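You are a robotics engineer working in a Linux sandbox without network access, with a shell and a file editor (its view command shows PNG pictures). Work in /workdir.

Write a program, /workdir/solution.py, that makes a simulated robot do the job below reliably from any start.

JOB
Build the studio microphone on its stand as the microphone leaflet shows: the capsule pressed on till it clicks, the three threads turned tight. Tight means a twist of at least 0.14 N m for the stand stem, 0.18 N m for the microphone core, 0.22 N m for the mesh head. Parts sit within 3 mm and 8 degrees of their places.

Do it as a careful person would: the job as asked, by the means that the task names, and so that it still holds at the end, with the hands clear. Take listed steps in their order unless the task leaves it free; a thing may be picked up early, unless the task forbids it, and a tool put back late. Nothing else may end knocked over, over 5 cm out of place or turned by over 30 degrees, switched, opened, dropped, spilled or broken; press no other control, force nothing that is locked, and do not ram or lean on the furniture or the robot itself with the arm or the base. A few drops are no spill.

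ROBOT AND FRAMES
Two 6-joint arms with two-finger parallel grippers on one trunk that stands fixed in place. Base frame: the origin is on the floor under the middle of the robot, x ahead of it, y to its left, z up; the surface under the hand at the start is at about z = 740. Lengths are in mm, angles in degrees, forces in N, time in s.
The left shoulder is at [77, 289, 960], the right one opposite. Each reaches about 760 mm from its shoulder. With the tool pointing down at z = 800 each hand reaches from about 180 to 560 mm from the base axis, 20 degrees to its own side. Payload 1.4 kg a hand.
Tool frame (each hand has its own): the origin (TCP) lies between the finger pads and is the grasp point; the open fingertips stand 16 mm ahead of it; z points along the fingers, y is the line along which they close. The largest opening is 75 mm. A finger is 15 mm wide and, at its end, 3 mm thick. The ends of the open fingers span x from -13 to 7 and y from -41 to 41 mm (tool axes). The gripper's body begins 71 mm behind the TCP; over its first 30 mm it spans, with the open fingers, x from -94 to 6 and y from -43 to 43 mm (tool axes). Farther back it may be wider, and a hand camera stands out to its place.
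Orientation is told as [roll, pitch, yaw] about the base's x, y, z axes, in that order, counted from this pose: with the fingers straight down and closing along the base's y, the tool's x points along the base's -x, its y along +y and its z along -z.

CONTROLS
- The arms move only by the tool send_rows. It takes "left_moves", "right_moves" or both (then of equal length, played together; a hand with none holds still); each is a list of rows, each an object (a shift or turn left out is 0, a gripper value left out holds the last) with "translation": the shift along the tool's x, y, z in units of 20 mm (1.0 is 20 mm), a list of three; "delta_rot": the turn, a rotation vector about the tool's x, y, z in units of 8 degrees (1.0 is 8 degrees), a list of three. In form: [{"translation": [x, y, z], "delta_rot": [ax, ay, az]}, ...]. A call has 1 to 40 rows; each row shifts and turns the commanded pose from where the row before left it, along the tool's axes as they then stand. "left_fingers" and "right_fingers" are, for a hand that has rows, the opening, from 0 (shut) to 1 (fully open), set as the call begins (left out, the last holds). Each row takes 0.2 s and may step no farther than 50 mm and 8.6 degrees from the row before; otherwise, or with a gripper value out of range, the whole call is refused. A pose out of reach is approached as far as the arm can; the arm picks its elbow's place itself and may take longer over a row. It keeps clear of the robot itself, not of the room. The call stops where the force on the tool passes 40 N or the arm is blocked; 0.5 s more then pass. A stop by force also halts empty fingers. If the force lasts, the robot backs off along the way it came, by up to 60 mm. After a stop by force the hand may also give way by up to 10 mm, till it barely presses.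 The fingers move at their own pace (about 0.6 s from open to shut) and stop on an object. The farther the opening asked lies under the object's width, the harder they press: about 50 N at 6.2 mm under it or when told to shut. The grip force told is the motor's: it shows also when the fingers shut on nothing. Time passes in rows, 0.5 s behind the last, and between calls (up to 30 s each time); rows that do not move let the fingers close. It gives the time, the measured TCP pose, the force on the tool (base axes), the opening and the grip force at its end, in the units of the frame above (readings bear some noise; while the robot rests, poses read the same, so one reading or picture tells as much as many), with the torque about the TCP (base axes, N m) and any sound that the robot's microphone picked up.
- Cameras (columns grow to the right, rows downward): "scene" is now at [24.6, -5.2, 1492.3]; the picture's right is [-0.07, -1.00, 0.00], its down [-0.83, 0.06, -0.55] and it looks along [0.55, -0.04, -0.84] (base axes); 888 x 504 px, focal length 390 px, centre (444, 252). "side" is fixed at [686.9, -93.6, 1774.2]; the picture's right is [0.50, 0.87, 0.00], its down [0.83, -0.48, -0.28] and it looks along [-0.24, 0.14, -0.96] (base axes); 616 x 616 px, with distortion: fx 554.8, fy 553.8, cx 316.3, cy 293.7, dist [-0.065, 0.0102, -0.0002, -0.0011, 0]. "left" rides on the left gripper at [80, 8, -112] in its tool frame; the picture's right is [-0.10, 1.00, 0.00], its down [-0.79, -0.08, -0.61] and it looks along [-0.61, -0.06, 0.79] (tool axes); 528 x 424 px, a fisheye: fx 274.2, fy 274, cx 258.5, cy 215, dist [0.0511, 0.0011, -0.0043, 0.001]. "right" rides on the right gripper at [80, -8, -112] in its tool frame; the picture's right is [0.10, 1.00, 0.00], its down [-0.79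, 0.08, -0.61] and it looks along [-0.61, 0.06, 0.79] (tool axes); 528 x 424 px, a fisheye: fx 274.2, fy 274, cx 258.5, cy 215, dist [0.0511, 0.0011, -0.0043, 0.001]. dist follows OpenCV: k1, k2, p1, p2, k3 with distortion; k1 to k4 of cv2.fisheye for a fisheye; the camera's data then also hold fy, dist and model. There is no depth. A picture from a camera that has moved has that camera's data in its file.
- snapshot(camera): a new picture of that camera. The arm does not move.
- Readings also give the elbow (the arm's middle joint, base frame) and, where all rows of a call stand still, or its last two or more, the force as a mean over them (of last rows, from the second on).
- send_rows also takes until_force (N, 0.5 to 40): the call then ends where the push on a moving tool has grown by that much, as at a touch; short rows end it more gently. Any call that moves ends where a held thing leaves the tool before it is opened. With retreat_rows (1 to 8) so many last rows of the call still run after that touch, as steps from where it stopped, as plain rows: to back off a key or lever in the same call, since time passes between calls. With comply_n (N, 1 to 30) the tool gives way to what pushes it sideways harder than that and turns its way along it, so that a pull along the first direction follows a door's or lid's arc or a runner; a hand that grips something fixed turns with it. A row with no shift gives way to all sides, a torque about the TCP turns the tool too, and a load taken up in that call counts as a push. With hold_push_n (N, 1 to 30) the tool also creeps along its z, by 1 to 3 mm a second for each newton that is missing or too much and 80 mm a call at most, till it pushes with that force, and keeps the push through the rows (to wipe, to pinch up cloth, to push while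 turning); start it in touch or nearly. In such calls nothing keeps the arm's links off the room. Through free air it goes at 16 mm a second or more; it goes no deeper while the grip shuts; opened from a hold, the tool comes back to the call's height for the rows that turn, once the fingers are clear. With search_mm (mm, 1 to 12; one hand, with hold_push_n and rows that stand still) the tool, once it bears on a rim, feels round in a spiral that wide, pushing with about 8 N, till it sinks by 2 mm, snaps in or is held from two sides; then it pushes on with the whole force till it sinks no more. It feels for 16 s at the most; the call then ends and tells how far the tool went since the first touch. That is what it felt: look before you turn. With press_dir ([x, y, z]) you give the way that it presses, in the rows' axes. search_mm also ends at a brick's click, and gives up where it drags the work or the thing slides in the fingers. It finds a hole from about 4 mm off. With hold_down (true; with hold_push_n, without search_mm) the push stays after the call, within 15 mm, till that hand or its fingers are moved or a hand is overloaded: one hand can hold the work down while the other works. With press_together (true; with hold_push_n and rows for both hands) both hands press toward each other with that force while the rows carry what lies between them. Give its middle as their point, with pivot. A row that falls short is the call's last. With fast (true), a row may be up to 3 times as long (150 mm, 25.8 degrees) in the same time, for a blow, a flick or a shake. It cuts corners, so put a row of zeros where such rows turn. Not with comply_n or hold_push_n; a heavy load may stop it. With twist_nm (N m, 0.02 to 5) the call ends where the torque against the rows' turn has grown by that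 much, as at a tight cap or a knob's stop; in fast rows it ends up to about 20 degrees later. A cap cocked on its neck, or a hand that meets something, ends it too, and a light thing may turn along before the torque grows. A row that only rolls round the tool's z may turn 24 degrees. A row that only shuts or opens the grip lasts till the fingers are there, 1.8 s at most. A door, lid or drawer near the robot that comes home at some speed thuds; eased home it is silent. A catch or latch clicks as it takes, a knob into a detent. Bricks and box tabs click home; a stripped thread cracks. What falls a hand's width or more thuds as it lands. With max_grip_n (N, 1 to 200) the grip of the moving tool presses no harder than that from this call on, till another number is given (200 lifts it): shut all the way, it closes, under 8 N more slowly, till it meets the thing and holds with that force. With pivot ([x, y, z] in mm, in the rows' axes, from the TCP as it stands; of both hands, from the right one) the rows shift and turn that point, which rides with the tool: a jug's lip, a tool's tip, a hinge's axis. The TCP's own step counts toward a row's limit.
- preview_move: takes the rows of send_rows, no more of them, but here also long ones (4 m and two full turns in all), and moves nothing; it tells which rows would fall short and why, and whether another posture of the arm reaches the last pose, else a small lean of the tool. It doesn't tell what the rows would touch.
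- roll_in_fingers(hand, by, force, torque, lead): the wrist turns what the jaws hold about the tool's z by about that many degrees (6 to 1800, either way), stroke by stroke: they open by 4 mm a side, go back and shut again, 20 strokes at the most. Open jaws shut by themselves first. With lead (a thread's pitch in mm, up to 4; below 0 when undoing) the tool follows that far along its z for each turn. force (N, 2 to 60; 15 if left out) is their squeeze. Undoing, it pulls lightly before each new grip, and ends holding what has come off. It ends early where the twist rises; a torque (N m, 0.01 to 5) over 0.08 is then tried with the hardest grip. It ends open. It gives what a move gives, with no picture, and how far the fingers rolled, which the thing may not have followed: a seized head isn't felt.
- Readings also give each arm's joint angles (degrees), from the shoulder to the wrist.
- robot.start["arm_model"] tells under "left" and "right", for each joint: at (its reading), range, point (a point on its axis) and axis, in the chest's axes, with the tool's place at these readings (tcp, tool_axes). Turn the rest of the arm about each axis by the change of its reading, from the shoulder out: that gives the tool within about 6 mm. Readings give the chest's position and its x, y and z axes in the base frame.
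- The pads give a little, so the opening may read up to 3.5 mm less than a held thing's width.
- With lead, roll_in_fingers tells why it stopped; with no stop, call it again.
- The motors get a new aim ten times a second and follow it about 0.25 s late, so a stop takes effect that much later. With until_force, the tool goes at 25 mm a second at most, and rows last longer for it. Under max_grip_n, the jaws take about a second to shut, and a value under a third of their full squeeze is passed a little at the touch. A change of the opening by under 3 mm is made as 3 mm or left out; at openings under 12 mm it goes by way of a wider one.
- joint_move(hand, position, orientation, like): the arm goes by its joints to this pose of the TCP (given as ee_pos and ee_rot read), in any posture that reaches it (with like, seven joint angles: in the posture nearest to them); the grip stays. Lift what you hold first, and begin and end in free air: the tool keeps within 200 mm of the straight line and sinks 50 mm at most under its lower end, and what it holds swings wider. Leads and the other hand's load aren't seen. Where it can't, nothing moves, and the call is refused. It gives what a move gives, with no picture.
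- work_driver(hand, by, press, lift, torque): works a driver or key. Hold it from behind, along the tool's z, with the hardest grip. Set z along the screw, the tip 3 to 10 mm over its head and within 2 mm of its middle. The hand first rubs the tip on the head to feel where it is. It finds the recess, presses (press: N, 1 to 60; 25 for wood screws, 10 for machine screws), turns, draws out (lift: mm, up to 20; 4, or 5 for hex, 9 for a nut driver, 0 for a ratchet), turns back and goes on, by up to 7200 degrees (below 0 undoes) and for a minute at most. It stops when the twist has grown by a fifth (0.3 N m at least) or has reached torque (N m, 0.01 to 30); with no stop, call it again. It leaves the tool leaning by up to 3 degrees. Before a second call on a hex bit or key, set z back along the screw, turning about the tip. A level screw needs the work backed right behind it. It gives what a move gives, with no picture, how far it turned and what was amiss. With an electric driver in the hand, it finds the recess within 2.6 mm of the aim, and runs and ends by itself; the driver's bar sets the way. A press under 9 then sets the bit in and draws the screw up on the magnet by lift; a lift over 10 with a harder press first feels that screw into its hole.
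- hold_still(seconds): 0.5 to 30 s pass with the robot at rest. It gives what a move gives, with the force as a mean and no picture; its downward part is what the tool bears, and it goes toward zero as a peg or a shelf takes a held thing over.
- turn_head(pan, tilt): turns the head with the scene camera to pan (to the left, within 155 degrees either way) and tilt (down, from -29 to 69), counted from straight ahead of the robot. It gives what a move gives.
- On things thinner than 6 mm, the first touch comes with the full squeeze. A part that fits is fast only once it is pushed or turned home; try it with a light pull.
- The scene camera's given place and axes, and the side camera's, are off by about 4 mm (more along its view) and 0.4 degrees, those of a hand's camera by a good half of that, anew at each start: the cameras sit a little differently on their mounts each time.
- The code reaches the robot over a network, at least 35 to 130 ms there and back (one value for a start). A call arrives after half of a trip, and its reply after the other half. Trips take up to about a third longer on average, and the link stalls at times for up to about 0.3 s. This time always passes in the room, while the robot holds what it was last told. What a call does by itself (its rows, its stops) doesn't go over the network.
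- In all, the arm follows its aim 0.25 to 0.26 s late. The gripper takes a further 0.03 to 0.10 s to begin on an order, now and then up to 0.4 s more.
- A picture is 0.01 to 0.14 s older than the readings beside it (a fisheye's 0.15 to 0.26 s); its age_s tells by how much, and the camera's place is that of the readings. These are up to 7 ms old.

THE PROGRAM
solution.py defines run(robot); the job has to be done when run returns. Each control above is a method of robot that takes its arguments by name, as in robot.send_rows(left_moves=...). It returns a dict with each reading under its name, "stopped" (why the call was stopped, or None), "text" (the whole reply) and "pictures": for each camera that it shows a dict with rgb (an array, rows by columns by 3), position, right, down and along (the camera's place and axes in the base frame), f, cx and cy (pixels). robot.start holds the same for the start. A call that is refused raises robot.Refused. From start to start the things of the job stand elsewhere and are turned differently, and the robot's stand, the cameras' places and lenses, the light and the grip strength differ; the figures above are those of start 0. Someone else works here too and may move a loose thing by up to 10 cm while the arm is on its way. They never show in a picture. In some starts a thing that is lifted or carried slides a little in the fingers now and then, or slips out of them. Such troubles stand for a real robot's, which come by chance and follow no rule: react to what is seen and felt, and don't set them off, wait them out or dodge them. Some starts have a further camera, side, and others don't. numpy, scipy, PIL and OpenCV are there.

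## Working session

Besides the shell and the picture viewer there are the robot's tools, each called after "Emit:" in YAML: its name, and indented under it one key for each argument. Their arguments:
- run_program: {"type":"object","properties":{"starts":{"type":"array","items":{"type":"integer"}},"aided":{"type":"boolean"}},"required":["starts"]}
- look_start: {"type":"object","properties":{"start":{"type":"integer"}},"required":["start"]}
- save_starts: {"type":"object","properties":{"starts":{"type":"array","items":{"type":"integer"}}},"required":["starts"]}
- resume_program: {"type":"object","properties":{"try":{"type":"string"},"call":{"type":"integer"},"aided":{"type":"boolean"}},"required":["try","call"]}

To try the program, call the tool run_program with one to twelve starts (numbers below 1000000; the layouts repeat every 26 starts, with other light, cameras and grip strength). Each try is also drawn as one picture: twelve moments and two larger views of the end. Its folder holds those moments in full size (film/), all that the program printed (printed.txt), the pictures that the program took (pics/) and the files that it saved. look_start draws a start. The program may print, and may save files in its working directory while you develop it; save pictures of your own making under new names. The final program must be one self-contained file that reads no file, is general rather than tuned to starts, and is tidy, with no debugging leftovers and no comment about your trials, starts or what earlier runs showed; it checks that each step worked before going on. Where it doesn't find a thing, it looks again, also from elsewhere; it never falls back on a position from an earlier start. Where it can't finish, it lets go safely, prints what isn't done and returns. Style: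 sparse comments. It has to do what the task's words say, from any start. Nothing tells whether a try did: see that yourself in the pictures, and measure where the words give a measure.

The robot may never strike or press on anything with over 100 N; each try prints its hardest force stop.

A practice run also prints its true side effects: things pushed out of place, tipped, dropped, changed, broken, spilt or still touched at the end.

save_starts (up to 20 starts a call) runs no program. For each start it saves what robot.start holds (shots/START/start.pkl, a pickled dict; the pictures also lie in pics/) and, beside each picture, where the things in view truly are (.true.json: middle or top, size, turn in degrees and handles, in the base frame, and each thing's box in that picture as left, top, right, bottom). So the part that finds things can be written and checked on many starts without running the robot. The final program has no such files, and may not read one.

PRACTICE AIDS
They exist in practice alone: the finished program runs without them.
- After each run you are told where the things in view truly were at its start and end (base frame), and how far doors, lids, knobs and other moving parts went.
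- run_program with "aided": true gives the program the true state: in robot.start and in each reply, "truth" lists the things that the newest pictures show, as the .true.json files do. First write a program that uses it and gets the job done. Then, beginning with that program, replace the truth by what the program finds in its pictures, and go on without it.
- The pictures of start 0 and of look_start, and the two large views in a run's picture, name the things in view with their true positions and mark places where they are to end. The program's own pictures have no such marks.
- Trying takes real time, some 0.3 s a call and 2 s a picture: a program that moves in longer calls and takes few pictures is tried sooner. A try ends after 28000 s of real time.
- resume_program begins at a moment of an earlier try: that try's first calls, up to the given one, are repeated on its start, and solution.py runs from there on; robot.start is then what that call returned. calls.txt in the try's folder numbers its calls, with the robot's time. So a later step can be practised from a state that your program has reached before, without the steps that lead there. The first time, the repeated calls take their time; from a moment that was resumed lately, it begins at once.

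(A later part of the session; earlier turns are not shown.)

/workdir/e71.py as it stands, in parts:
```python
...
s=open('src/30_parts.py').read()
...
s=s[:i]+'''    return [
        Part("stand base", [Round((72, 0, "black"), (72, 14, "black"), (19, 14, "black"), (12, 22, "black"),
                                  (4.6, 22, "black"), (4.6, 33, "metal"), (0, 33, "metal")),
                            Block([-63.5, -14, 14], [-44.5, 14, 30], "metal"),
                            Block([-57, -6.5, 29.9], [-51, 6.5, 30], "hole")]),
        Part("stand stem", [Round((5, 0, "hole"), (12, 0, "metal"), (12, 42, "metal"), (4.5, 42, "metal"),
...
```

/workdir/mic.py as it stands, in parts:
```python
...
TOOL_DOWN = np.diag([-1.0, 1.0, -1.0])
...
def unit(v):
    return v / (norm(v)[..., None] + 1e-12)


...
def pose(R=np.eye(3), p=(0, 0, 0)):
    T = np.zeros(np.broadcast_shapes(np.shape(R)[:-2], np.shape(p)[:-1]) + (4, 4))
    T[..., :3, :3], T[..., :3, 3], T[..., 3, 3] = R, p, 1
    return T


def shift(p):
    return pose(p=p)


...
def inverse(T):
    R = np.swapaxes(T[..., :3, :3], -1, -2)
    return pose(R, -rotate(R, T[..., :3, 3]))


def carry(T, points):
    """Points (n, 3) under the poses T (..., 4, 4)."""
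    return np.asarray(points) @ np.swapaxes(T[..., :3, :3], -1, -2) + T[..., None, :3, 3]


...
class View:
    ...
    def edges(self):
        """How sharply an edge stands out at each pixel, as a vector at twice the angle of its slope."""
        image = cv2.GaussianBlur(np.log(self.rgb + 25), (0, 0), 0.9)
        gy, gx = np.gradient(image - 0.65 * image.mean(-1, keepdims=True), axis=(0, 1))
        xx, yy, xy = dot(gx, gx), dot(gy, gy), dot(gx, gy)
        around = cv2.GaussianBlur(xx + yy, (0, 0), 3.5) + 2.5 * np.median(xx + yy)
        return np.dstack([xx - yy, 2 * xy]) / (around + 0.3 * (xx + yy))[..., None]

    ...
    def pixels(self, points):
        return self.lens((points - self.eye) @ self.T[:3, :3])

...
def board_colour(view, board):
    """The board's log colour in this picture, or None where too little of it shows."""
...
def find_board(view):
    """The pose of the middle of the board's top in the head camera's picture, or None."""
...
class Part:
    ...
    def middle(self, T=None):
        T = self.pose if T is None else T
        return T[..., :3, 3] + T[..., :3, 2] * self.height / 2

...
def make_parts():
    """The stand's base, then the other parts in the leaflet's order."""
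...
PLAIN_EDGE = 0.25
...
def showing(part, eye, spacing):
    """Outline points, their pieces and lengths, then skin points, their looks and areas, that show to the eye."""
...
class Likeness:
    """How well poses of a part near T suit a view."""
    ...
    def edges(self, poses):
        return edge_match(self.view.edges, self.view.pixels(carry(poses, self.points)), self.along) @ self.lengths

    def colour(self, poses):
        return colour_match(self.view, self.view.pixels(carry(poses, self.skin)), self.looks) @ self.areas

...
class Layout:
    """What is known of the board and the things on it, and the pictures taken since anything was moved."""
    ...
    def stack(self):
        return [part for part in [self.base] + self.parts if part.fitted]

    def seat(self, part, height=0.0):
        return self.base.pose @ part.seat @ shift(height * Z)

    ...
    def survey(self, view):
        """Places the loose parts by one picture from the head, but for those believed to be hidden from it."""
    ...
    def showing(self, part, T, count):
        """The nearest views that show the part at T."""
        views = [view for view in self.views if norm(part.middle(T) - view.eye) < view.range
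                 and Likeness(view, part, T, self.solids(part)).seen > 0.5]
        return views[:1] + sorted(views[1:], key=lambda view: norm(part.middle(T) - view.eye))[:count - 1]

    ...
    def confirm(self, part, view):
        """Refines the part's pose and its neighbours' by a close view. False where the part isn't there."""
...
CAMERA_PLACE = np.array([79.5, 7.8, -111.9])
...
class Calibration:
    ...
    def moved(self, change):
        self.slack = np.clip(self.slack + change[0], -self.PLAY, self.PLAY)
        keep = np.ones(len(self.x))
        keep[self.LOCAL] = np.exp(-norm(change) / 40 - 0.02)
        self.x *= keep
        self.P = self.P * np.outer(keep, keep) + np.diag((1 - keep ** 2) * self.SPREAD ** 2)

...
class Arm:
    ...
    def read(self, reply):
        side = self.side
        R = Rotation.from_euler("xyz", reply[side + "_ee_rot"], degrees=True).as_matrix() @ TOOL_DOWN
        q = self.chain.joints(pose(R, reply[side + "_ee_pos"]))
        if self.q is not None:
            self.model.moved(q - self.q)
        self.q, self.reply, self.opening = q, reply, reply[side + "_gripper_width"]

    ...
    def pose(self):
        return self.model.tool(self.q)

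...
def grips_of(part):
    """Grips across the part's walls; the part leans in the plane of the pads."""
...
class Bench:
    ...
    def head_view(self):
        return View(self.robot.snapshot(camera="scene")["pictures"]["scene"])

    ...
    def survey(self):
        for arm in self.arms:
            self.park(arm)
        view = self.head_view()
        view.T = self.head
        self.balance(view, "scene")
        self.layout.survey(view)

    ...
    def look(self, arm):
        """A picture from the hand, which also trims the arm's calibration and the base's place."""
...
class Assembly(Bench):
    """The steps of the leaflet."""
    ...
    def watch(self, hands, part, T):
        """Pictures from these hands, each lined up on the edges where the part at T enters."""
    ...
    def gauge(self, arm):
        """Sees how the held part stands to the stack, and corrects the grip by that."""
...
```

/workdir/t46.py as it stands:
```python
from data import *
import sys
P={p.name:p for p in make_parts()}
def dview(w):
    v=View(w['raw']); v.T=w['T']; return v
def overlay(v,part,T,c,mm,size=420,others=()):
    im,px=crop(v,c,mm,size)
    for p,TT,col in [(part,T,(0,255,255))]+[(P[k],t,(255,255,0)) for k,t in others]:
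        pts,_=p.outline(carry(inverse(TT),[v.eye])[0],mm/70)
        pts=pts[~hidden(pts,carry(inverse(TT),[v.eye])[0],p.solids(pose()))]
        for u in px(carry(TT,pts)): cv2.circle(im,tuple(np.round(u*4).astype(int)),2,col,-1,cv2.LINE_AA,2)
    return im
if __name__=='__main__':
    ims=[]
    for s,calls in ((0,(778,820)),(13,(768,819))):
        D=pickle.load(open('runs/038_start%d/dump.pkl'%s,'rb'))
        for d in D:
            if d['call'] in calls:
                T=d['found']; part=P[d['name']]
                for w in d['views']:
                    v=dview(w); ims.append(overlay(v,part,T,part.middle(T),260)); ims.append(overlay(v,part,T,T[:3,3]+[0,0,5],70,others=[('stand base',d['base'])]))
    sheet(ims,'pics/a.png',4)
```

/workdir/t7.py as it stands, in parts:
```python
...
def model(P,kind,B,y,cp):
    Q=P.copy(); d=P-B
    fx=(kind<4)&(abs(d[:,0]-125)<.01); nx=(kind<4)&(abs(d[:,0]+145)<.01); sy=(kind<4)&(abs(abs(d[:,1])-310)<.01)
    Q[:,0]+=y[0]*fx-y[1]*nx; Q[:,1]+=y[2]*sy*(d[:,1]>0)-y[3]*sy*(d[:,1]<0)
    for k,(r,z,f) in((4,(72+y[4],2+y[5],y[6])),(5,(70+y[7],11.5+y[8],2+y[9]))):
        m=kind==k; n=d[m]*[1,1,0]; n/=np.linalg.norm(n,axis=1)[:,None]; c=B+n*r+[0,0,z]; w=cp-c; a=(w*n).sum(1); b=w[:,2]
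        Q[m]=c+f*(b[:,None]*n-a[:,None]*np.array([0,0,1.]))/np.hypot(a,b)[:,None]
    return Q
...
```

View /workdir/pics/a.png

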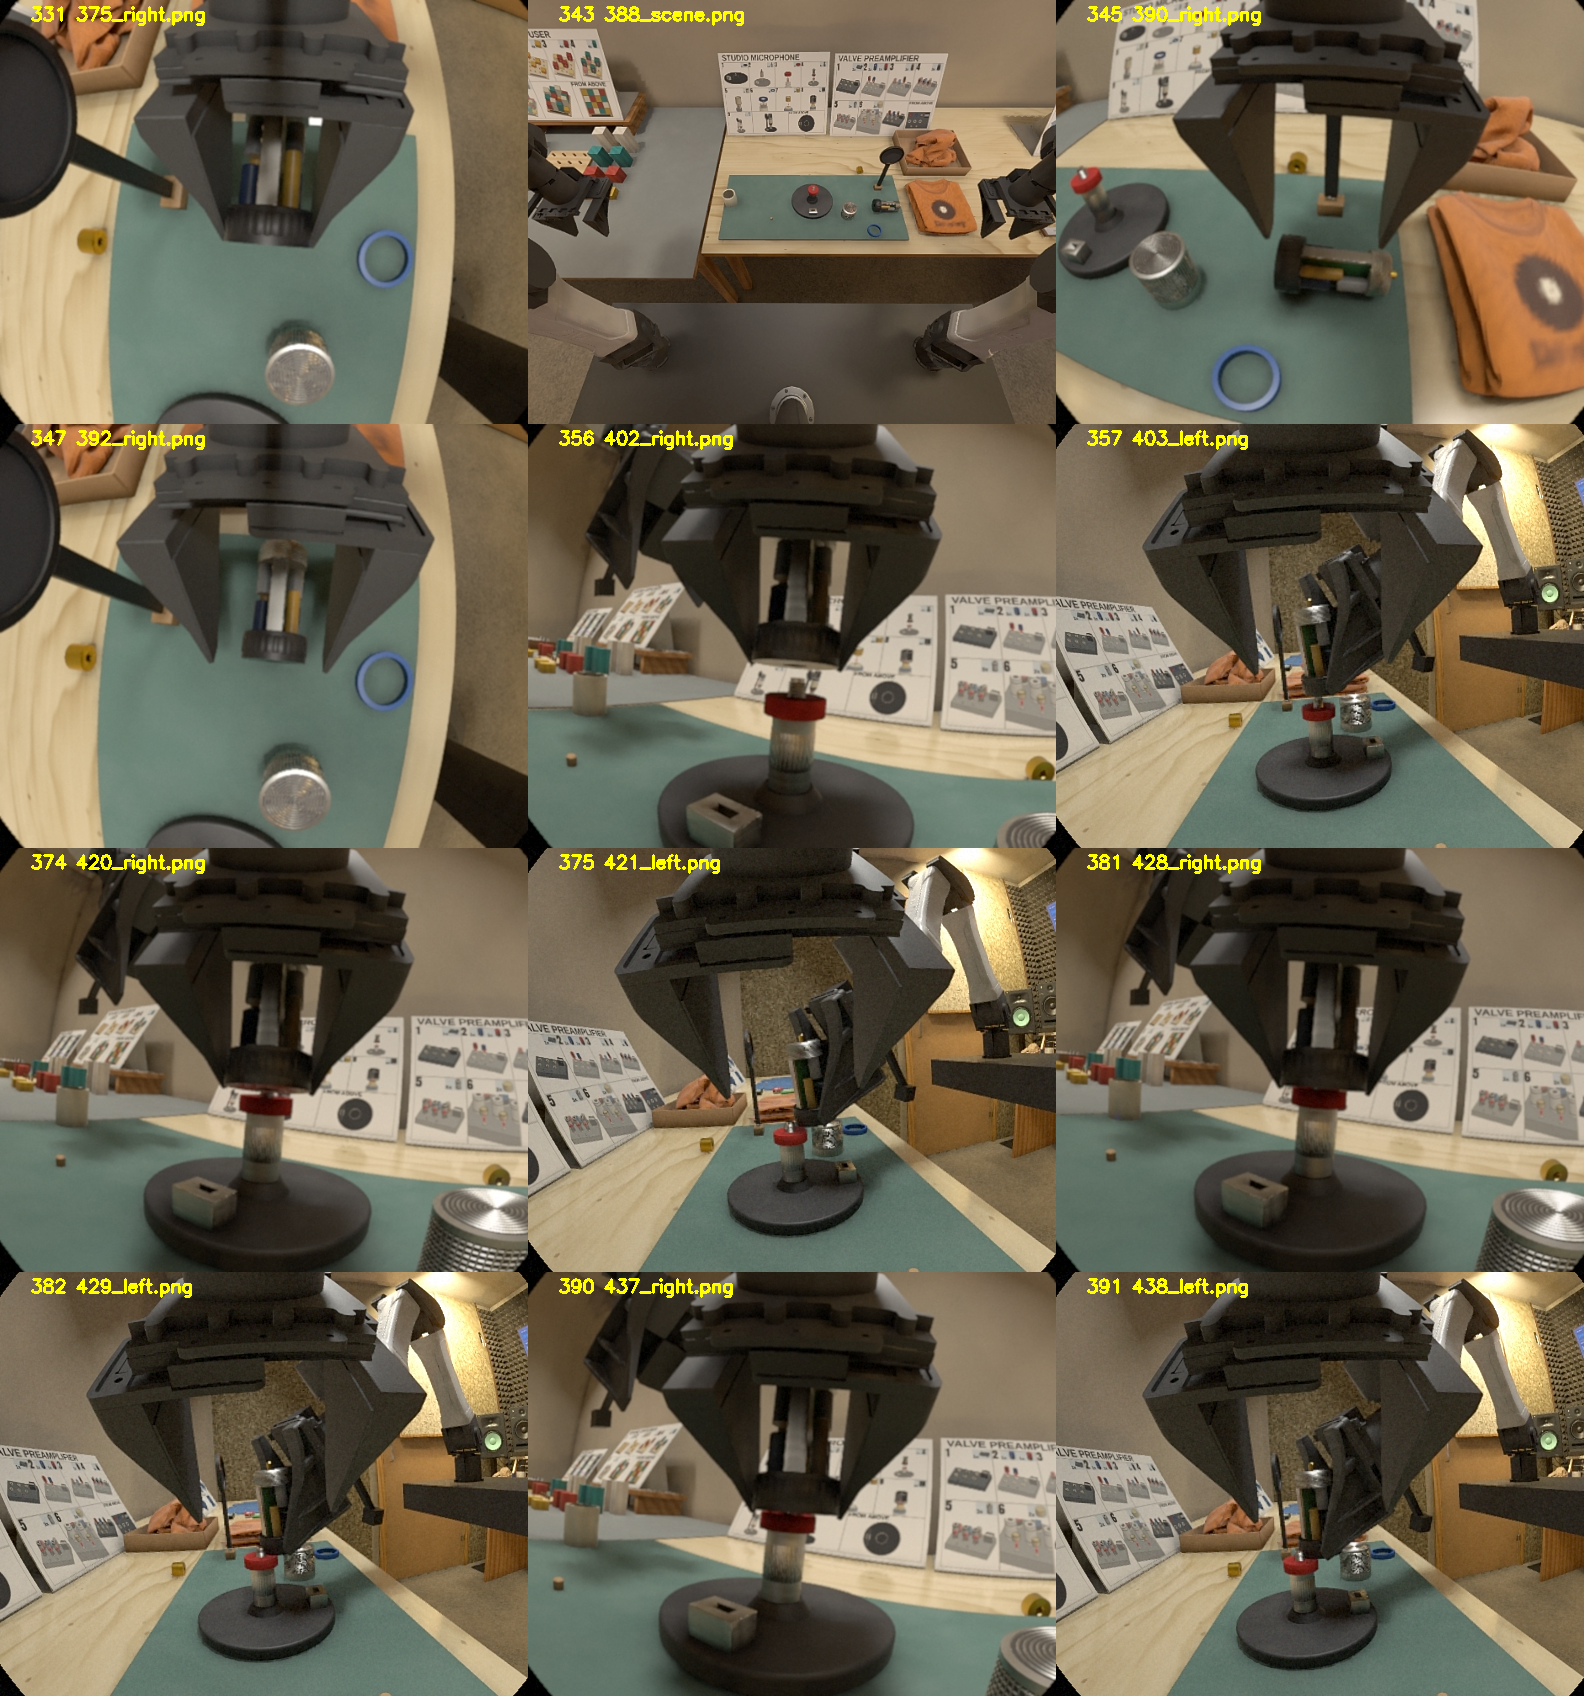

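```bash
cd /workdir; cat t62.py; grep -l dump.pkl t*.py | tr '\n' ' '; cat dev.py; cat runs/059_start125/pics/274_right.json; ls shots | tr '\n' ' '
```

```text
"""Replays perception on the pictures of a run."""
from dev import *
import mic,glob,json,cv2
np.set_printoptions(precision=2,suppress=True,linewidth=200)
def pic(run,start,call):
    d='runs/%03d_start%d'%(run,start)
    snaps=[int(l.split()[0]) for l in open(d+'/calls.txt') if 'snapshot' in l]
    fs=sorted((f for f in glob.glob(d+'/pics/*.png') if not f.split('/')[-1].startswith('000')),key=lambda f:int(f.split('/')[-1].split('_')[0]))
    if call is None: k=[i for i,f in enumerate(fs) if 'scene' in f][0]
    else: k=max(i for i,s in enumerate(snaps) if s<=call)
    p=json.load(open(fs[k][:-4]+'.json')); p['rgb']=cv2.imread(fs[k])[...,::-1].copy(); return View(p)
def show(L): print('   ',*['%s:%s'%(p.name.split()[-1],None if p.pose is None else (p.middle().round().astype(int).tolist(),round(p.pose[2,2],1))) for p in L.loose()])
def begin(run,start):
    v=pic(run,start,None); b=find_board(v); L=Layout(b); L.head=v.T; v.white=board_colour(v,b); L.survey(v); show(L); return L
def head(L,run,start,call,nfit):
    for p in L.parts[:nfit]: p.pose=L.seat(p); p.fitted=True; p.doubt=0
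    v=pic(run,start,call); v.T=L.head; v.white=board_colour(v,L.board); L.survey(v); show(L)
def close(L,run,start,call,part,opening=70):
    v=pic(run,start,call); c=Calibration(None,'left' if v.eye[1]>L.board[1,3]-1e9 else 'left')
    d='runs/%03d_start%d'%(run,start); side=[l for l in open(d+'/log.txt')] and None
    T=v.T@inverse(c.nominal_mount)
    for piece in hand_pieces(opening): v.shade(v.covered,carry(T,piece),8)
    hands=v.covered.copy()
    for s in L.solids(L.base)+L.base.solids()[1:]: v.shade(v.covered,corners(s),6)
    for k in range(2): r=locate_on_board(v,L.board,L.base.pose[:3,3],np.diag([12,12,12,2.5,2.5,2.5,1,1])**2)
    v.covered=hands; v.white=board_colour(v,L.board); t=time.process_time()
    print('  matched',r[2].sum(),'confirm',part.name,L.confirm(part,v),'cpu %.1f'%(time.process_time()-t)); show(L)
if __name__=='__main__':
    L=begin(54,48); head(L,54,48,333,3); close(L,54,48,335,L.parts[3])
    L=begin(54,46); L.parts[3].pose=None; head(L,54,46,371,3); close(L,54,46,398,L.parts[3])
    L=begin(54,45); head(L,54,45,468,3); close(L,54,45,470,L.parts[3])
    s,h=L.parts[3],L.parts[6]; sp,hp=s.pose,h.pose
    h.pose,h.doubt=sp.copy(),4; close(L,54,45,470,s)
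    s.pose,h.pose=hp.copy(),sp.copy(); close(L,54,45,499,s)
t42.py t46.py t50.py t51.py t52.py t53.py t60.py import sys,pickle,time
sys.path.insert(0,'/workdir')
from mic import *
np.set_printoptions(precision=1,suppress=True,linewidth=200)
def truth(r):
    t=r.get('truth') or []
    if isinstance(t,dict): t=t['things']
    return {x['name']:x for x in t}
NAMES={'stand base':'microphone stand base','stand stem':'stand stem','rubber damper':'rubber damper','microphone core':'microphone core','sleeve':'microphone sleeve','trim ring':'trim ring','capsule':'microphone capsule','mesh head':'mesh head','pop shield':'pop shield'}
def truth_pose(part,t,sign=1,board=None):
    ax=about(Z,t['yaw']+90*sign)@about(Y,t['tilt'])@Z
    if board is not None and 5<t['tilt']<55:
        d=np.array(t['centre'][:2])-board[:2,3]; k=(BOARD_HALF-np.abs(d)).argmin()
        ax=np.sin(np.radians(t['tilt']))*np.eye(3)[k]*np.sign(d[k])+np.cos(np.radians(t['tilt']))*Z
    return part.around(np.array(t['centre'],float),ax)
def terr(part,T,t,off=0):
    """middle error, axis error (sign of heading unknown for lying parts)"""
    d=part.middle(T)-np.array(t['centre'])-off; a=T[:3,2]
    if t['tilt']<55: e=abs(angle_between(a*(np.sign(a[2]) if part.either_way else 1),Z)-t['tilt'])
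    else:
        C=[about(Z,t['yaw']+90*s)@about(Y,t['tilt'])@Z for s in(1,-1)]
        e=min(angle_between(a*sg,c) for c in C for sg in((1,-1) if part.either_way else (1,)))
    return d,e
{"position": [400.9, -142.3, 846.6], "right": [-0.4921, 0.8611, -0.1278], "down": [-0.1226, 0.0768, 0.9895], "along": [0.8618, 0.5026, 0.0678], "f": 274.2, "cx": 258.5, "cy": 215.0, "fy": 274.0, "dist": [0.0511, 0.0011, -0.0043, 0.001], "model": "fisheye", "age_s": 0.209}0 1 10 11 12 13 14 15 16 17 18 19 2 20 21 22 23 24 25 3 4 5 6 7 8 9 
```

Emit:
save_starts:
  starts: [125,127]

```text
shots/125: start.pkl, pics/000_scene.true.json, pics/000_right.true.json, pics/000_left.true.json, pics/000_side.true.json
shots/127: start.pkl, pics/000_scene.true.json, pics/000_right.true.json, pics/000_left.true.json, pics/000_side.true.json
```

```bash
cd /workdir; cat > rp.py <<'EOF'
"""Replays look/gauge on the pictures of an unaided run (arm poses from the cameras' data)."""
from dev import *
import mic,glob,json,cv2,os
np.set_printoptions(precision=1,suppress=True,linewidth=200)
class Refused(Exception): pass
def campose(p): return pose(Rotation.from_matrix(np.array([p['right'],p['down'],p['along']]).T).as_matrix(),p['position'])
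class Replay:
    Refused=Refused
    def __init__(s,run,start):
        s.d='runs/%03d_start%d/pics/'%(run,start); s.start=pickle.load(open('shots/%d/start.pkl'%start,'rb')); s.next={}; s.m={}
        s.files=sorted((os.path.basename(f)[:-4] for f in glob.glob(s.d+'*.png') if '/000' not in f),key=lambda f:int(f.split('_')[0]))
        for h in 'left','right':
            T=pose(Rotation.from_euler("xyz",s.start[h+"_ee_rot"],degrees=True).as_matrix()@TOOL_DOWN,s.start[h+'_ee_pos']); C=campose(s.start['pictures'][h])
            p=CAMERA_PLACE*[1,1 if h=='left' else -1,1]; s.m[h]=(pose(T[:3,:3].T@C[:3,:3],p),C[:3,3]-carry(T,[p])[0])
    def load(s,f):
        p=json.load(open(s.d+f+'.json')); p['rgb']=cv2.imread(s.d+f+'.png')[...,::-1].copy(); return p
    def snapshot(s,camera): return {'pictures':{camera:s.next[camera]}}
    def turn_head(s,**k): pass
    def stage(s,J,f,opening):
        h=f.split('_')[1]; p=s.next[h]=s.load(f); a=J.arms[h=='right']; M,o=s.m[h]; T=shift(-o)@campose(p)@inverse(M)
        a.read({h+'_ee_pos':T[:3,3],h+'_ee_rot':Rotation.from_matrix(T[:3,:3]@TOOL_DOWN).as_euler('xyz',degrees=True),h+'_gripper_width':opening}); return a
def boot(run,start,upto):
    R=Replay(run,start); J=Assembly(R); R.next['scene']=R.load(R.files[0]); v=J.head_view(); b=find_board(v); J.layout,J.head=Layout(b),v.T
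    v.white=board_colour(v,b); J.layout.survey(v)
    for f in R.files[2:6]:
        for a in J.arms: a.model.moved(a.home-a.q); a.q=a.home.copy()
        J.look(R.stage(J,f,75))
    return R,J
def draw(v,part,poses,centre,w=50,h=75,k=4):
    im=cv2.resize((255*(v.rgb/255)**.6).astype(np.uint8)[...,::-1],None,fx=k,fy=k,interpolation=cv2.INTER_CUBIC)
    for c in cv2.findContours(cv2.resize(v.covered,None,fx=k,fy=k),cv2.RETR_LIST,cv2.CHAIN_APPROX_NONE)[0]: cv2.polylines(im,[c],True,(255,120,0),1)
    for (p,T),col in zip(poses,[(0,255,255),(0,0,255),(0,255,0),(0,255,0),(0,255,0),(0,255,0),(0,255,0),(0,255,0)]):
        pts=showing(p,carry(inverse(T),[v.eye])[0],1.5)[0][0]
        for u in (v.pixels(carry(T,pts))+.5)*k: cv2.circle(im,tuple(u.astype(int)),1,col,-1)
    u=((v.pixels(centre))*k).astype(int); im=cv2.copyMakeBorder(im,600,600,600,600,0); u+=600
    return im[u[1]-h*k:u[1]+h*k,u[0]-w*k:u[0]+w*k][::-1,::-1].copy()
def sheet(ims,n=4):
    ims=list(ims)
    while len(ims)%n: ims.append(ims[0]*0)
    cv2.imwrite('pics/a.png',np.vstack([np.hstack(ims[i:i+n]) for i in range(0,len(ims),n)]))
EOF
cat > t66.py <<'EOF'
from rp import *
R,J=boot(59,125,0); L=J.layout; core=L.parts[2]; l,r=J.arms
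def parked(a): a.model.moved(a.home-a.q); a.q=a.home.copy()
for p in L.parts[:1]: p.pose=L.seat(p); p.fitted=True; p.doubt=0
R.stage(J,'205_right',38); R.stage(J,'206_left',70); J.watch([r,l],L.parts[0],L.parts[0].pose)
parked(l)
for f,o in ('214_right',38),('217_right',46.6): J.look(R.stage(J,f,o))
for p in L.parts[:2]: p.pose=L.seat(p); p.fitted=True; p.doubt=0
R.stage(J,'251_right',48); R.stage(J,'252_left',70); J.watch([r,l],L.parts[1],L.parts[1].pose)
parked(r); v=J.look(R.stage(J,'260_left',70)); print(L.confirm(core,v)); parked(l); v=J.look(R.stage(J,'266_right',56.6)); print(L.confirm(core,v),core.middle(),L.base.pose[:3,3])
G=[g for g in grips_of(core) if g.width>40 and 50<=g.lean<=65]; print([(g.lean,g.H[:3,3],round(g.cost,2)) for g in G])
print([(g.lean,g.H[:3,3],round(g.cost,2)) for g in grips_of(core) if g.width<40 and g.lean==60])
def bshow(T): S=L.seat(core); return '%s tilt %s'%(T[:3,3]-S[:3,3],np.degrees(T[:2,2]))
ims=[]; LOG=[]
ff=mic.fit_free
def spy(views,p,T,side,solids,spread,far):
    f=ff(views,p,T,side,solids,spread,far); print('  prior',bshow(T),'->',bshow(f.pose),'e %.2f c %.2f'%(f.edges,f.colour),'base',L.base.pose[:2,3]-L.board[:2,3])
    ims.extend(draw(v,p,[(p,T),(p,f.pose)]+[(q,q.pose) for q in L.stack()[1:]],p.middle(T)-25*Z,h=85) for v in views); LOG.append((views,T,side,solids,f.pose)); return f
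mic.fit_free=spy
for seq in ([274,281,286,290,307,310,315,329,333,339,351,354,367],[402,408,414,420,428,431,437]):
    r.part=core; core.pose=None; core.held=True; r.grip=min((g for g in G if g.lean==int(os.environ.get('LEAN',60))),key=lambda g:g.cost)
    for n in seq:
        R.stage(J,'%d_right'%n,42.3); R.stage(J,'%d_left'%(n+1),70); print(n,end='')
        try: J.gauge(r)
        except Trouble as e: print(e)
pickle.dump(ims,open('ims.pkl','wb')); pickle.dump(LOG,open('g125.pkl','wb')); sheet(ims[:16:1][0:2]+ims[8:10]+ims[12:14]+ims[18:20])
EOF
python3 t66.py
```

```text
Traceback (most recent call last):
  File "/workdir/t66.py", line 10, in <module>
    parked(r); v=J.look(R.stage(J,'260_left',70)); print(L.confirm(core,v)); parked(l); v=J.look(R.stage(J,'266_right',56.6)); print(L.confirm(core,v),core.middle(),L.base.pose[:3,3])
                                                         ~~~~~~~~~^^^^^^^^
  File "/workdir/mic.py", line 1144, in confirm
    self.note(view, part.solids())
                    ~~~~~~~~~~~^^
  File "/workdir/mic.py", line 592, in solids
    return [Solid(T @ solid.T, solid.half, solid.pad + pad) for shape in self.shapes for solid in shape.solids]
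                  ~~^~~~~~~~~
ValueError: matmul: Input operand 0 does not have enough dimensions (has 0, gufunc core with signature (n?,k),(k,m?)->(n?,m?) requires 1)
```

```bash
cd /workdir; sed -i "s/^parked(r); v=J.look(R.stage(J,'260_left',70)); print(L.confirm(core,v))/parked(r); v=J.look(R.stage(J,'260_left',70)); core.pose=core.rest(core.around(np.array([409,16,772.]),heading(68))[None],L.board)[0]; print(L.confirm(core,v))/" t66.py; python3 t66.py
```

```text
True
True [404.1  12.  772.5] [526.4 -73.6 752. ]
[(np.float64(50.0), array([5. , 0. , 9.1]), np.float64(0.48)), (np.float64(50.0), array([ 5.5,  0. , 14.7]), np.float64(0.47)), (np.float64(50.0), array([13.1,  0. , 21.1]), np.float64(1.44)), (np.float64(55.0), array([5.5, 0. , 7.6]), np.float64(0.51)), (np.float64(55.0), array([ 6.5,  0. , 13.2]), np.float64(0.44)), (np.float64(55.0), array([14.7,  0. , 19. ]), np.float64(1.44)), (np.float64(60.0), array([5.8, 0. , 6.1]), np.float64(0.51)), (np.float64(60.0), array([ 6.3,  0. , 13.3]), np.float64(0.47)), (np.float64(60.0), array([14.9,  0. , 18.3]), np.float64(1.44)), (np.float64(65.0), array([4.1, 0. , 8. ]), np.float64(0.62)), (np.float64(65.0), array([ 7.8,  0. , 14.2]), np.float64(0.45)), (np.float64(65.0), array([15.1,  0. , 17.6]), np.float64(1.25))]
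[(np.float64(60.0), array([34. ,  0. , 29.3]), np.float64(0.09)), (np.float64(60.0), array([40.9,  0. , 33.3]), np.float64(0.01)), (np.float64(60.0), array([46.1,  0. , 36.3]), np.float64(0.08)), (np.float64(60.0), array([56.5,  0. , 42.3]), np.float64(0.21)), (np.float64(60.0), array([66.9,  0. , 48.3]), np.float64(0.79))]
274  prior [-8.8 -3.2 14.8] tilt [1.8 1.7] -> [-9.8 -1.4 14.7] tilt [2.  1.9] e 1.08 c 0.61 base [11.5 -0.1]
281  prior [-1.2 -3.5 10.5] tilt [0.3 0.2] -> [-1.1 -4.4 10.6] tilt [0.2 0.1] e 0.87 c 0.60 base [11.4 -0.2]
286  prior [-2.2 -3.7 10.6] tilt [0.5 0. ] -> [-2.2 -1.5 10.6] tilt [0.5 0.2] e 0.85 c 0.58 base [11.5 -0.2]
290  prior [ 1.4 -2.7 12.8] tilt [ 0.  -0.1] -> [ 1.  -3.5 12.7] tilt [ 0.  -0.3] e 0.95 c 0.59 base [11.3 -0.3]
307  prior [1.3 0.5 4.9] tilt [-0.4 -0.3] -> [0.8 2.6 4.6] tilt [-0.4 -0.1] e 0.85 c 0.65 base [11.1 -0.3]
310  prior [ 0.3  0.1 12.7] tilt [0.1 0. ] -> [-0.8  1.7 12.6] tilt [0.2 0. ] e 0.89 c 0.51 base [11.3 -0.1]
315  prior [-7.4 -4.5 13.4] tilt [-0.6 -0.1] -> [-7.8 -2.5 13.5] tilt [-0.8 -0.3] e 0.88 c 0.54 base [11.2 -0. ]
329  prior [-4.5 -1.3 10.1] tilt [-1.2 -0.5] -> [-5.8  0.5 10. ] tilt [-0.8 -0.4] e 0.86 c 0.50 base [11.3 -0.3]
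333  prior [-5.4 -1.6 10.4] tilt [-0.4 -0.2] -> [-6.4  0.5 10.5] tilt [-0.6 -0.5] e 0.82 c 0.54 base [11.  -0.3]
339  prior [-9.3 -4.5 12. ] tilt [-0.1 -0.5] -> [-9.9 -5.4 11.8] tilt [ 0.2 -0.6] e 0.79 c 0.53 base [11.2 -0.2]
351  prior [-7.5 -2.4 10. ] tilt [-0.7 -1.1] -> [-7.2 -2.7  9.9] tilt [-0.5 -1.2] e 0.81 c 0.59 base [11.2 -0.2]
354  prior [-8.3 -3.3 11.4] tilt [-0.3 -1. ] -> [-8.8 -4.  11.3] tilt [-0. -1.] e 0.95 c 0.50 base [11.2 -0.2]
367  prior [-5.7 -2.   9.8] tilt [-0.5 -1.2] -> [-5.  -2.1 10.1] tilt [-1.2 -1.6] e 0.75 c 0.52 base [11.2 -0.7]
402  prior [-6.2 -1.5 16. ] tilt [2.2 1.1] -> [-7.9 -3.1 17.3] tilt [6.5 3.1] e 0.83 c 0.50 base [11.2 -0.2]
408  prior [-16.  -10.4  11.8] tilt [4.2 2.3] -> [-16.3 -11.4  11.8] tilt [3.9 2. ] e 0.79 c 0.63 base [11.  -0.4]
414  prior [-12.9  -8.8  12. ] tilt [4.7 2.5] -> [-13.   -9.3  11.9] tilt [4.9 2.4] e 0.66 c 0.52 base [11.  -0.4]
420  prior [-28.4 -14.9   5.5] tilt [6.4 2.7] -> [-27.9 -15.6   5.7] tilt [5.9 2.5] e 0.70 c 0.69 base [11.  -0.3]
428  prior [-22.5 -14.3   1.7] tilt [7.7 3.5] -> [-21.1 -14.4   1.7] tilt [3.7 1.8] e 0.79 c 0.62 base [11.8  0.4]
431  prior [-21.4 -14.    5.8] tilt [4.1 2.1] -> [-21.1 -14.6   5.7] tilt [4.  2.1] e 0.84 c 0.62 base [12.   0.6]
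437  prior [-4.  -3.9 -0.9] tilt [1.2 1.4] -> [-4.5 -1.7 -0.1] tilt [-0.7  0.6] e 0.79 c 0.68 base [12.   0.6]
```

View /workdir/pics/a.png

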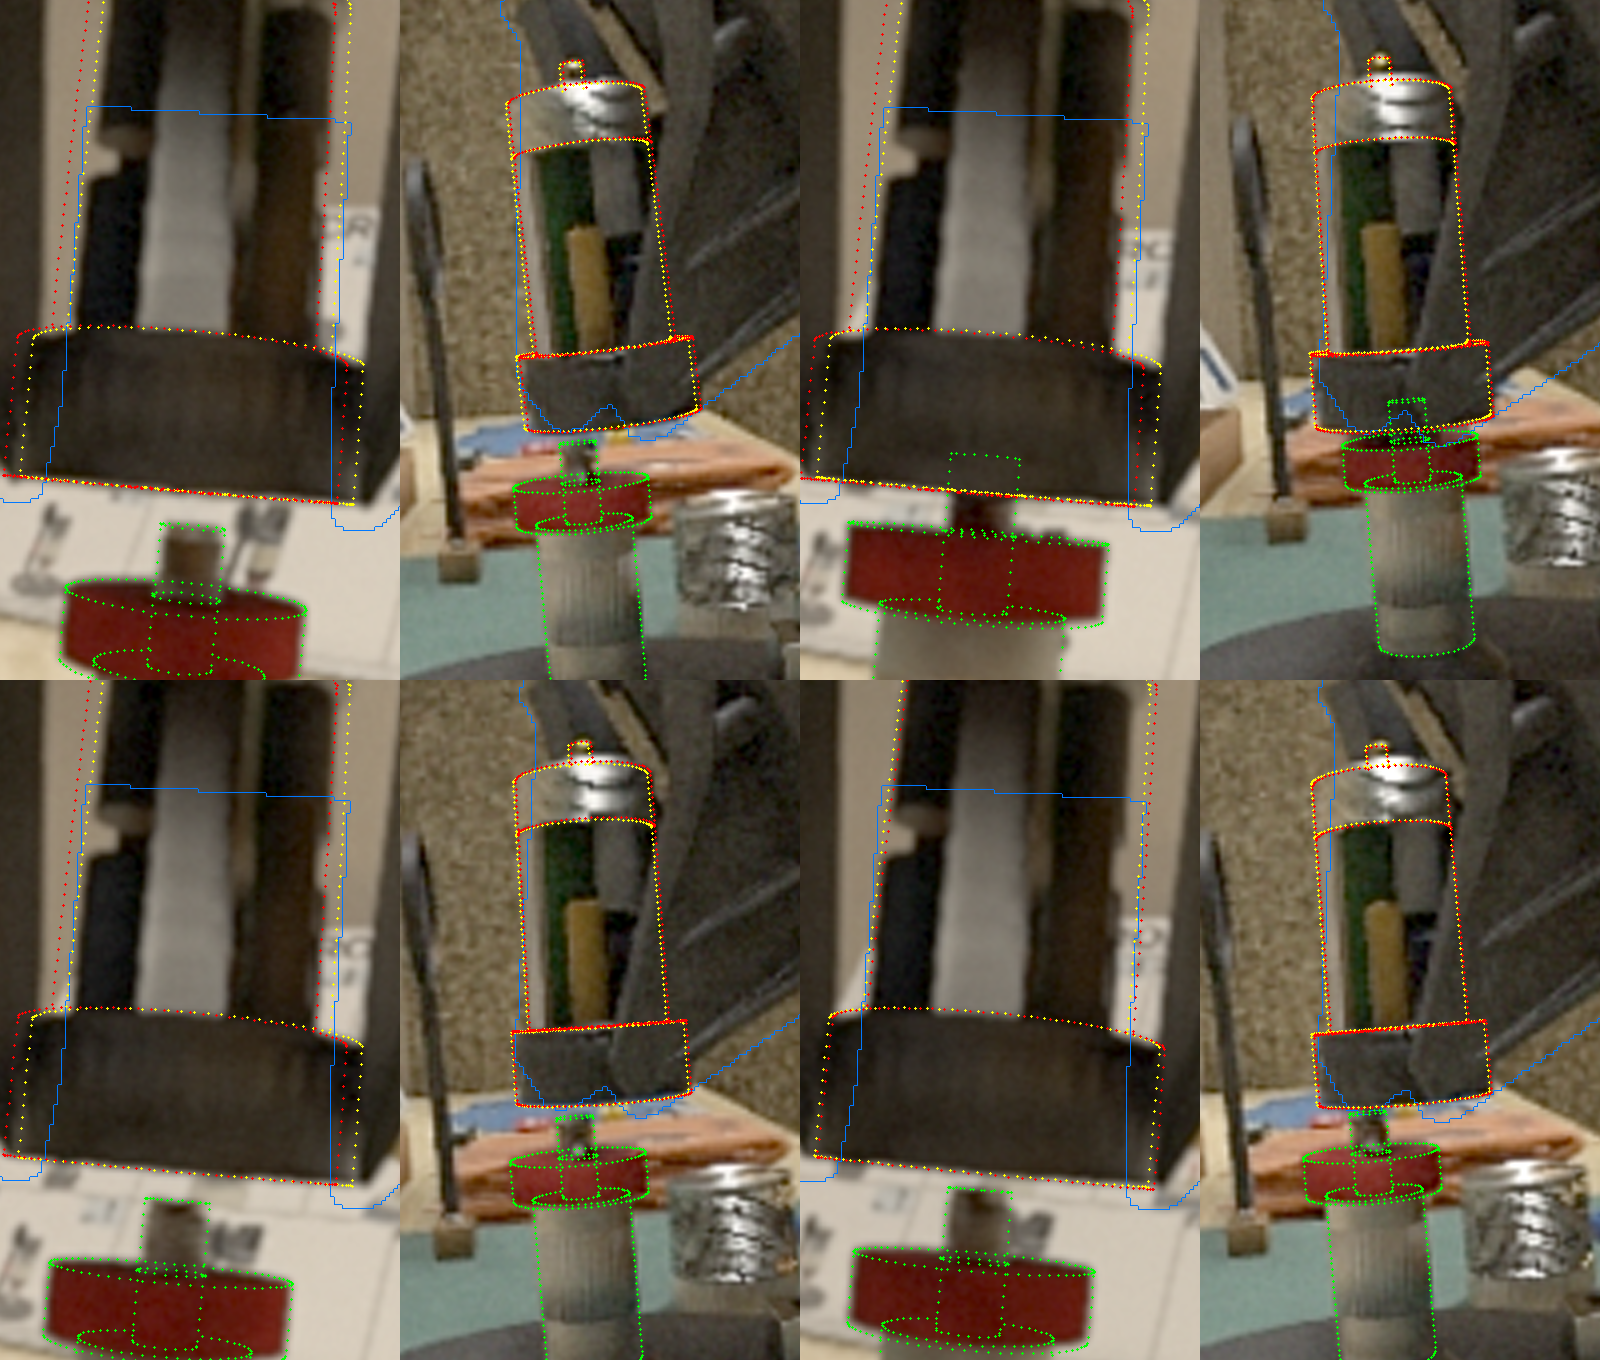

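```bash
cd /workdir; sed -n '229,345p' runs/059_start125/calls.txt | awk '{printf "%s %s %s | ", $1,$2,substr($4,1,4)}'; echo; cat > t67.py <<'EOF'
from rp import *
LOG=pickle.load(open('g125.pkl','rb')); core=make_parts()[3]
for k in (0,4,5,6,9,13,14):
    views,T,side,solids,F=LOG[k]
    d=unit((F[:3,3]-views[0].eye)*[1,1,0])
    for j,v in enumerate(views):
        rows=[]
        for x in np.arange(-12,13,2.):
            P=shift(x*d)@F; lk=Likeness(v,core,P,solids); rows.append((lk.edges(P)-PLAIN_EDGE*lk.lengths.sum(),lk.balance*lk.colour(P)))
        rows=np.array(rows); print(k,'own ' if j==0 else 'help','e',rows[:,0].round().astype(int),'c',rows[:,1].round().astype(int))
EOF
python3 t67.py
```

```text
229 515.3 snap | 230 521.2 send | 231 522.6 send | 232 525.5 send | 233 527.9 send | 234 530.0 send | 235 536.3 send | 236 540.6 send | 237 540.7 snap | 238 540.8 snap | 239 544.3 send | 240 547.3 send | 241 550.2 send | 242 553.2 send | 243 553.2 snap | 244 553.3 snap | 245 558.1 send | 246 561.1 send | 247 564.0 send | 248 564.1 snap | 249 564.2 snap | 250 569.0 send | 251 571.9 send | 252 572.0 snap | 253 572.1 snap | 254 576.9 send | 255 579.9 send | 256 582.8 send | 257 588.2 send | 258 593.5 send | 259 598.9 send | 260 604.2 send | 261 606.0 send | 262 607.3 send | 263 608.5 send | 264 611.4 send | 265 614.4 send | 266 616.1 send | 267 616.1 snap | 268 616.2 snap | 269 620.6 send | 270 620.7 snap | 271 620.8 snap | 272 624.2 send | 273 627.1 send | 274 630.1 send | 275 630.1 snap | 276 630.2 snap | 277 635.2 send | 278 638.1 send | 279 641.1 send | 280 646.4 send | 281 651.8 send | 282 657.1 send | 283 662.5 send | 284 664.2 send | 285 667.2 send | 286 670.1 send | 287 673.1 send | 288 673.1 snap | 289 673.2 snap | 290 677.3 send | 291 677.4 snap | 292 677.5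 snap | 293 680.3 send | 294 683.2 send | 295 686.2 send | 296 689.1 send | 297 689.2 snap | 298 689.3 snap | 299 693.8 send | 300 699.1 send | 301 704.7 send | 302 710.1 send | 303 715.5 send | 304 717.2 send | 305 720.2 send | 306 723.1 send | 307 726.1 send | 308 726.1 snap | 309 726.2 snap | 310 730.3 send | 311 730.3 snap | 312 730.4 snap | 313 735.1 send | 314 738.1 send | 315 743.4 send | 316 748.8 send | 317 754.1 send | 318 759.5 send | 319 761.2 send | 320 764.2 send | 321 767.1 send | 322 770.1 send | 323 770.1 snap | 324 770.2 snap | 325 774.4 send | 326 776.5 send | 327 778.7 send | 328 783.1 send | 329 783.8 join | 330 791.5 send | 331 791.5 snap | 332 793.5 send | 333 796.5 send | 334 798.0 send | 335 801.0 send | 336 802.1 send | 337 803.2 send | 338 805.2 send | 339 809.3 send | 340 810.1 join | 341 810.8 join | 342 811.5 join | 343 811.6 snap | 344 821.1 send | 345 821.1 snap | 
0 own  e [ 53  68  88 105 125 144 155 162 158 151 140 129 116] c [13 13 14 16 16 14 14 15 16 17 18 19 18]
0 help e [  2   6   8  10  12  17  26   8 -12 -23 -24 -25 -22] c [  1   0   0   0   2   2   2   1  -3  -3 -10 -15 -17]
4 own  e [ 52  57  70  79  92 107 119 122 114 103  88  83  79] c [13 12 13 13 15 15 15 16 18 18 18 18 16]
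4 help e [ -5  -5  -1  -2   1  12  29  -5 -37 -31 -27 -34 -18] c [ -1  -1   0   2   1   1   5   2   1  -7 -11  -9 -13]
5 own  e [ 16  20  28  37  50  65  79  85 167 163 150 141 135] c [10 12 12 13 12 12 13 14 15 15 16 16 16]
5 help e [ -2  -2   0  -3  -2   7  42  -3 -21 -20 -33 -19 -40] c [ -2  -2  -1  -1   3   1   1  -2  -6  -7 -11 -13 -15]
6 own  e [18 21 27 37 51 66 81 86 85 77 60 50 44] c [10 13 13 12 12 12 13 14 14 14 14 14 15]
6 help e [  7   7   6   7   7  13  31   1 -20 -33 -26 -41 -33] c [ -1  -1   0   2   3   0   3   0  -8  -7 -10 -19 -19]
9 own  e [17 16 18 28 40 54 67 76 73 62 45 30 21] c [11 11 11 11 11 12 13 13 13 13 15 14 15]
9 help e [  3   3   4   4   3   8  28  -7 -30 -34 -43 -50 -57] c [ -1   0   0   1   0   1   2   2  -6  -9 -14 -19 -19]
13 own  e [ 36  40  47  62  81  96 108 107 103  92  82  69  60] c [11  9 11 11 13 13 13 12 13 12 13 14 15]
13 help e [ -1   0   1  -3   8   4  38 -11 -34 -33 -38 -39 -22] c [  1   3   2   1   4   3   4  -2  -2 -11 -14 -18 -24]
14 own  e [ 37  39  43  53  67  84  95 100  93  74  63  49  40] c [12 13 13 14 15 16 16 18 17 16 17 17 17]
14 help e [ -2   0   2   5  11  10  31  -8 -37 -49 -48 -50 -50] c [  0   2   2   2   3   3   2   3  -2  -9 -12 -11 -19]
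```

```bash
cd /workdir; cat > t68.py <<'EOF'
from rp import *
import copy as cp, multiprocessing as mp
R,J0=boot(59,125,0); J=J0; L=J.layout; core=L.parts[2]; l,r=J.arms
def parked(a): a.model.moved(a.home-a.q); a.q=a.home.copy()
for p in L.parts[:1]: p.pose=L.seat(p); p.fitted=True; p.doubt=0
R.stage(J,'205_right',38); R.stage(J,'206_left',70); J.watch([r,l],L.parts[0],L.parts[0].pose)
parked(l)
for f,o in ('214_right',38),('217_right',46.6): J.look(R.stage(J,f,o))
for p in L.parts[:2]: p.pose=L.seat(p); p.fitted=True; p.doubt=0
R.stage(J,'251_right',48); R.stage(J,'252_left',70); J.watch([r,l],L.parts[1],L.parts[1].pose)
parked(r); v=J.look(R.stage(J,'260_left',70)); parked(l); v=J.look(R.stage(J,'266_right',56.6)); core.pose=None
G=[g for g in grips_of(core) if g.width>40 and 50<=g.lean<=65 and g.cost<.6]
TRUE={274:(-9,-3,14.7),281:(-1.1,-3.5,10.6),286:(-2.2,-3,10.6),290:(1,-3,12.7),307:(1,1,4.7),310:(0,.5,12.6),315:(-7.5,-4,13.5),329:(-5,-1,10),333:(-6,-1,10.5),339:(-9.5,-4.5,12),351:(-7.3,-2.5,10),354:(-8.5,-3.5,11.3),367:(-5.3,-2,10),402:(-8,-3,17),408:(-16,-11,12),414:(-13,-9,12),420:(-28,-15,5.7),428:(-21.5,-14,1.7),431:(-21,-14,5.7)}
def one(k):
    rng=np.random.default_rng(k); out='%d:'%k
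    r.model.x[13:16]+=rng.normal(size=3)*1.0; l.model.x[13:16]+=rng.normal(size=3)*.5
    for seq in ([274,281,286,290,307,310,315,333,354],[402,408,414,420,431]):
        g=G[rng.integers(len(G))]; r.part=core; core.held=True; r.grip=g._replace(H=shift(rng.normal(size=3)*[1.5,0,1.5])@g.H); out+=' |L%d'%g.lean
        for n in seq:
            R.stage(J,'%d_right'%n,42.3); R.stage(J,'%d_left'%(n+1),70)
            try: e=J.gauge(r)[:3,3]-L.seat(core)[:3,3]-TRUE[n]; out+=' %.0f,%.0f,%.0f'%(e@[.86,.5,0],e@[-.5,.86,0],e[2])
            except Trouble as e: out+=' X'
    return out
if __name__=='__main__':
    with mp.Pool(2,maxtasksperchild=1) as P:
        for o in P.imap(one,range(int(sys.argv[1]))): print(o.replace('-0','0'),flush=True)
EOF
export OMP_NUM_THREADS=1 OPENBLAS_NUM_THREADS=1; time timeout 500 python3 t68.py 10
```

```text
0: |L55 0,2,0 1,2,0 -1,-1,0 1,2,0 1,1,0 0,2,0 1,1,0 0,2,0 2,2,0 |L60 0,0,0 0,0,0 2,0,1 0,0,0 0,0,0
1: |L50 1,2,0 1,2,0 1,1,0 1,2,0 0,1,0 -1,-1,0 1,1,0 0,2,0 1,2,0 |L60 3,3,3 5,3,2 17,0,2 8,2,2 2,2,0
2: |L65 1,2,0 1,2,0 0,1,0 1,2,0 13,-1,0 14,0,0 11,0,0 10,-1,0 9,0,1 |L50 -2,3,0 3,3,2 12,0,2 1,2,0 0,0,0
3: |L60 0,2,0 1,2,0 1,1,0 0,2,0 1,1,0 0,2,0 1,1,0 0,1,0 1,2,0 |L55 2,3,2 3,3,2 3,2,2 0,2,0 2,2,0
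4: |L60 0,2,0 -1,-1,0 0,-1,0 0,2,0 13,-1,0 0,2,0 1,2,0 0,2,0 1,2,0 |L60 0,0,0 0,0,0 1,-1,2 0,-1,0 0,0,0
5: |L55 0,2,0 1,2,0 1,1,0 1,2,0 13,0,0 0,2,0 0,1,0 0,1,0 1,2,0 |L55 1,3,0 1,3,0 4,2,2 1,2,0 2,2,0
6: |L60 0,2,0 2,2,0 1,1,0 1,2,0 1,1,0 1,1,1 2,1,0 -1,-1,0 2,2,0 |L60 2,3,2 6,2,2 8,2,2 7,2,2 1,3,0
7: |L65 0,2,0 1,2,0 1,1,0 0,2,0 13,-1,0 0,1,0 0,1,0 0,2,0 1,2,0 |L50 0,0,0 -1,0,0 4,2,2 1,2,0 1,2,0
8: |L60 0,2,0 1,2,0 1,1,0 0,2,0 13,-1,0 10,-1,0 0,1,0 0,1,0 1,2,0 |L55 1,2,0 3,2,2 4,2,2 6,2,2 2,2,0
9: |L65 1,2,0 1,2,0 1,1,0 1,2,0 1,1,0 0,1,0 1,1,0 0,1,0 1,2,0 |L65 23,1,2 3,2,2 3,2,2 0,2,0 1,2,0
real	2m21.051s
user	4m18.403s
sys	0m6.339s
```

```bash
cd /workdir; cp -r src old/src_059; cat t50.py | head -40; ls -la runs/05[24]*/dump.pkl | wc -l; grep -h "reach.*core" runs/05[24]*/log.txt | awk '{print $9,$NF}' | sort | uniq -c; grep -h "plan microphone core" runs/0[45]*/log.txt | awk '{print $9,$11}' | sort | uniq -c | tr '\n' ';'
```

```text
from t46 import *
import glob,multiprocessing as mp
names=list(P)
def load(d):
    vs=[]
    for w in d['views']:
        v=View(w['raw']); v.T=w['T']; v.white=w['white']; v.covered=(np.unpackbits(w['covered'])[:v.green.size].reshape(v.green.shape)*255).astype(np.uint8)
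        weigh_looks(v,d['board'],[]); vs.append(v)
    return vs
def one(f):
    out=[]
    for d in pickle.load(open(f,'rb')):
        if d['held'] or len(d['views'])<2: continue
        vs=load(d); i=names.index(d['name'])
        for k in (i,i+1):
            if k>=len(names): continue
            part=P[names[k]]; below=[s for n,T in d['stack'].items() if n!=part.name for s in P[n].solids(d['base']@P[n].seat)]
            far=combinations([0],[0],np.arange(-1,part.over+3),TILTS,TILTS,[0])
            fd=fit_free(vs,part,d['base']@part.seat,X,below,np.array([.7,.7,3,2,2,0]),far)
            out.append((part.name,k==i,fd.edges,fd.colour,(inverse(d['base']@part.seat)@fd.pose)[2,3]))
    return out
if __name__=='__main__':
    with mp.Pool(2) as Q: R=sum(Q.map(one,sorted(glob.glob('runs/043_start*/dump.pkl'))),[])
    for n in names[1:]:
        for pres in (True,False):
            print(n[-7:],pres,' '.join('%.2f/%.1f/%.0f'%r[2:] for r in R if r[0]==n and r[1]==pres))
16
     12 10 35.0
      3 15 35.0
      2 35 35.0
      1 40 35.0
      1 -55 35;      1 -65 35;      3 100 35;      1 120 35;      1 125 35;      1 35 35;      1 55 35;     28 60 35;      3 60 44;      1 95 35;
```

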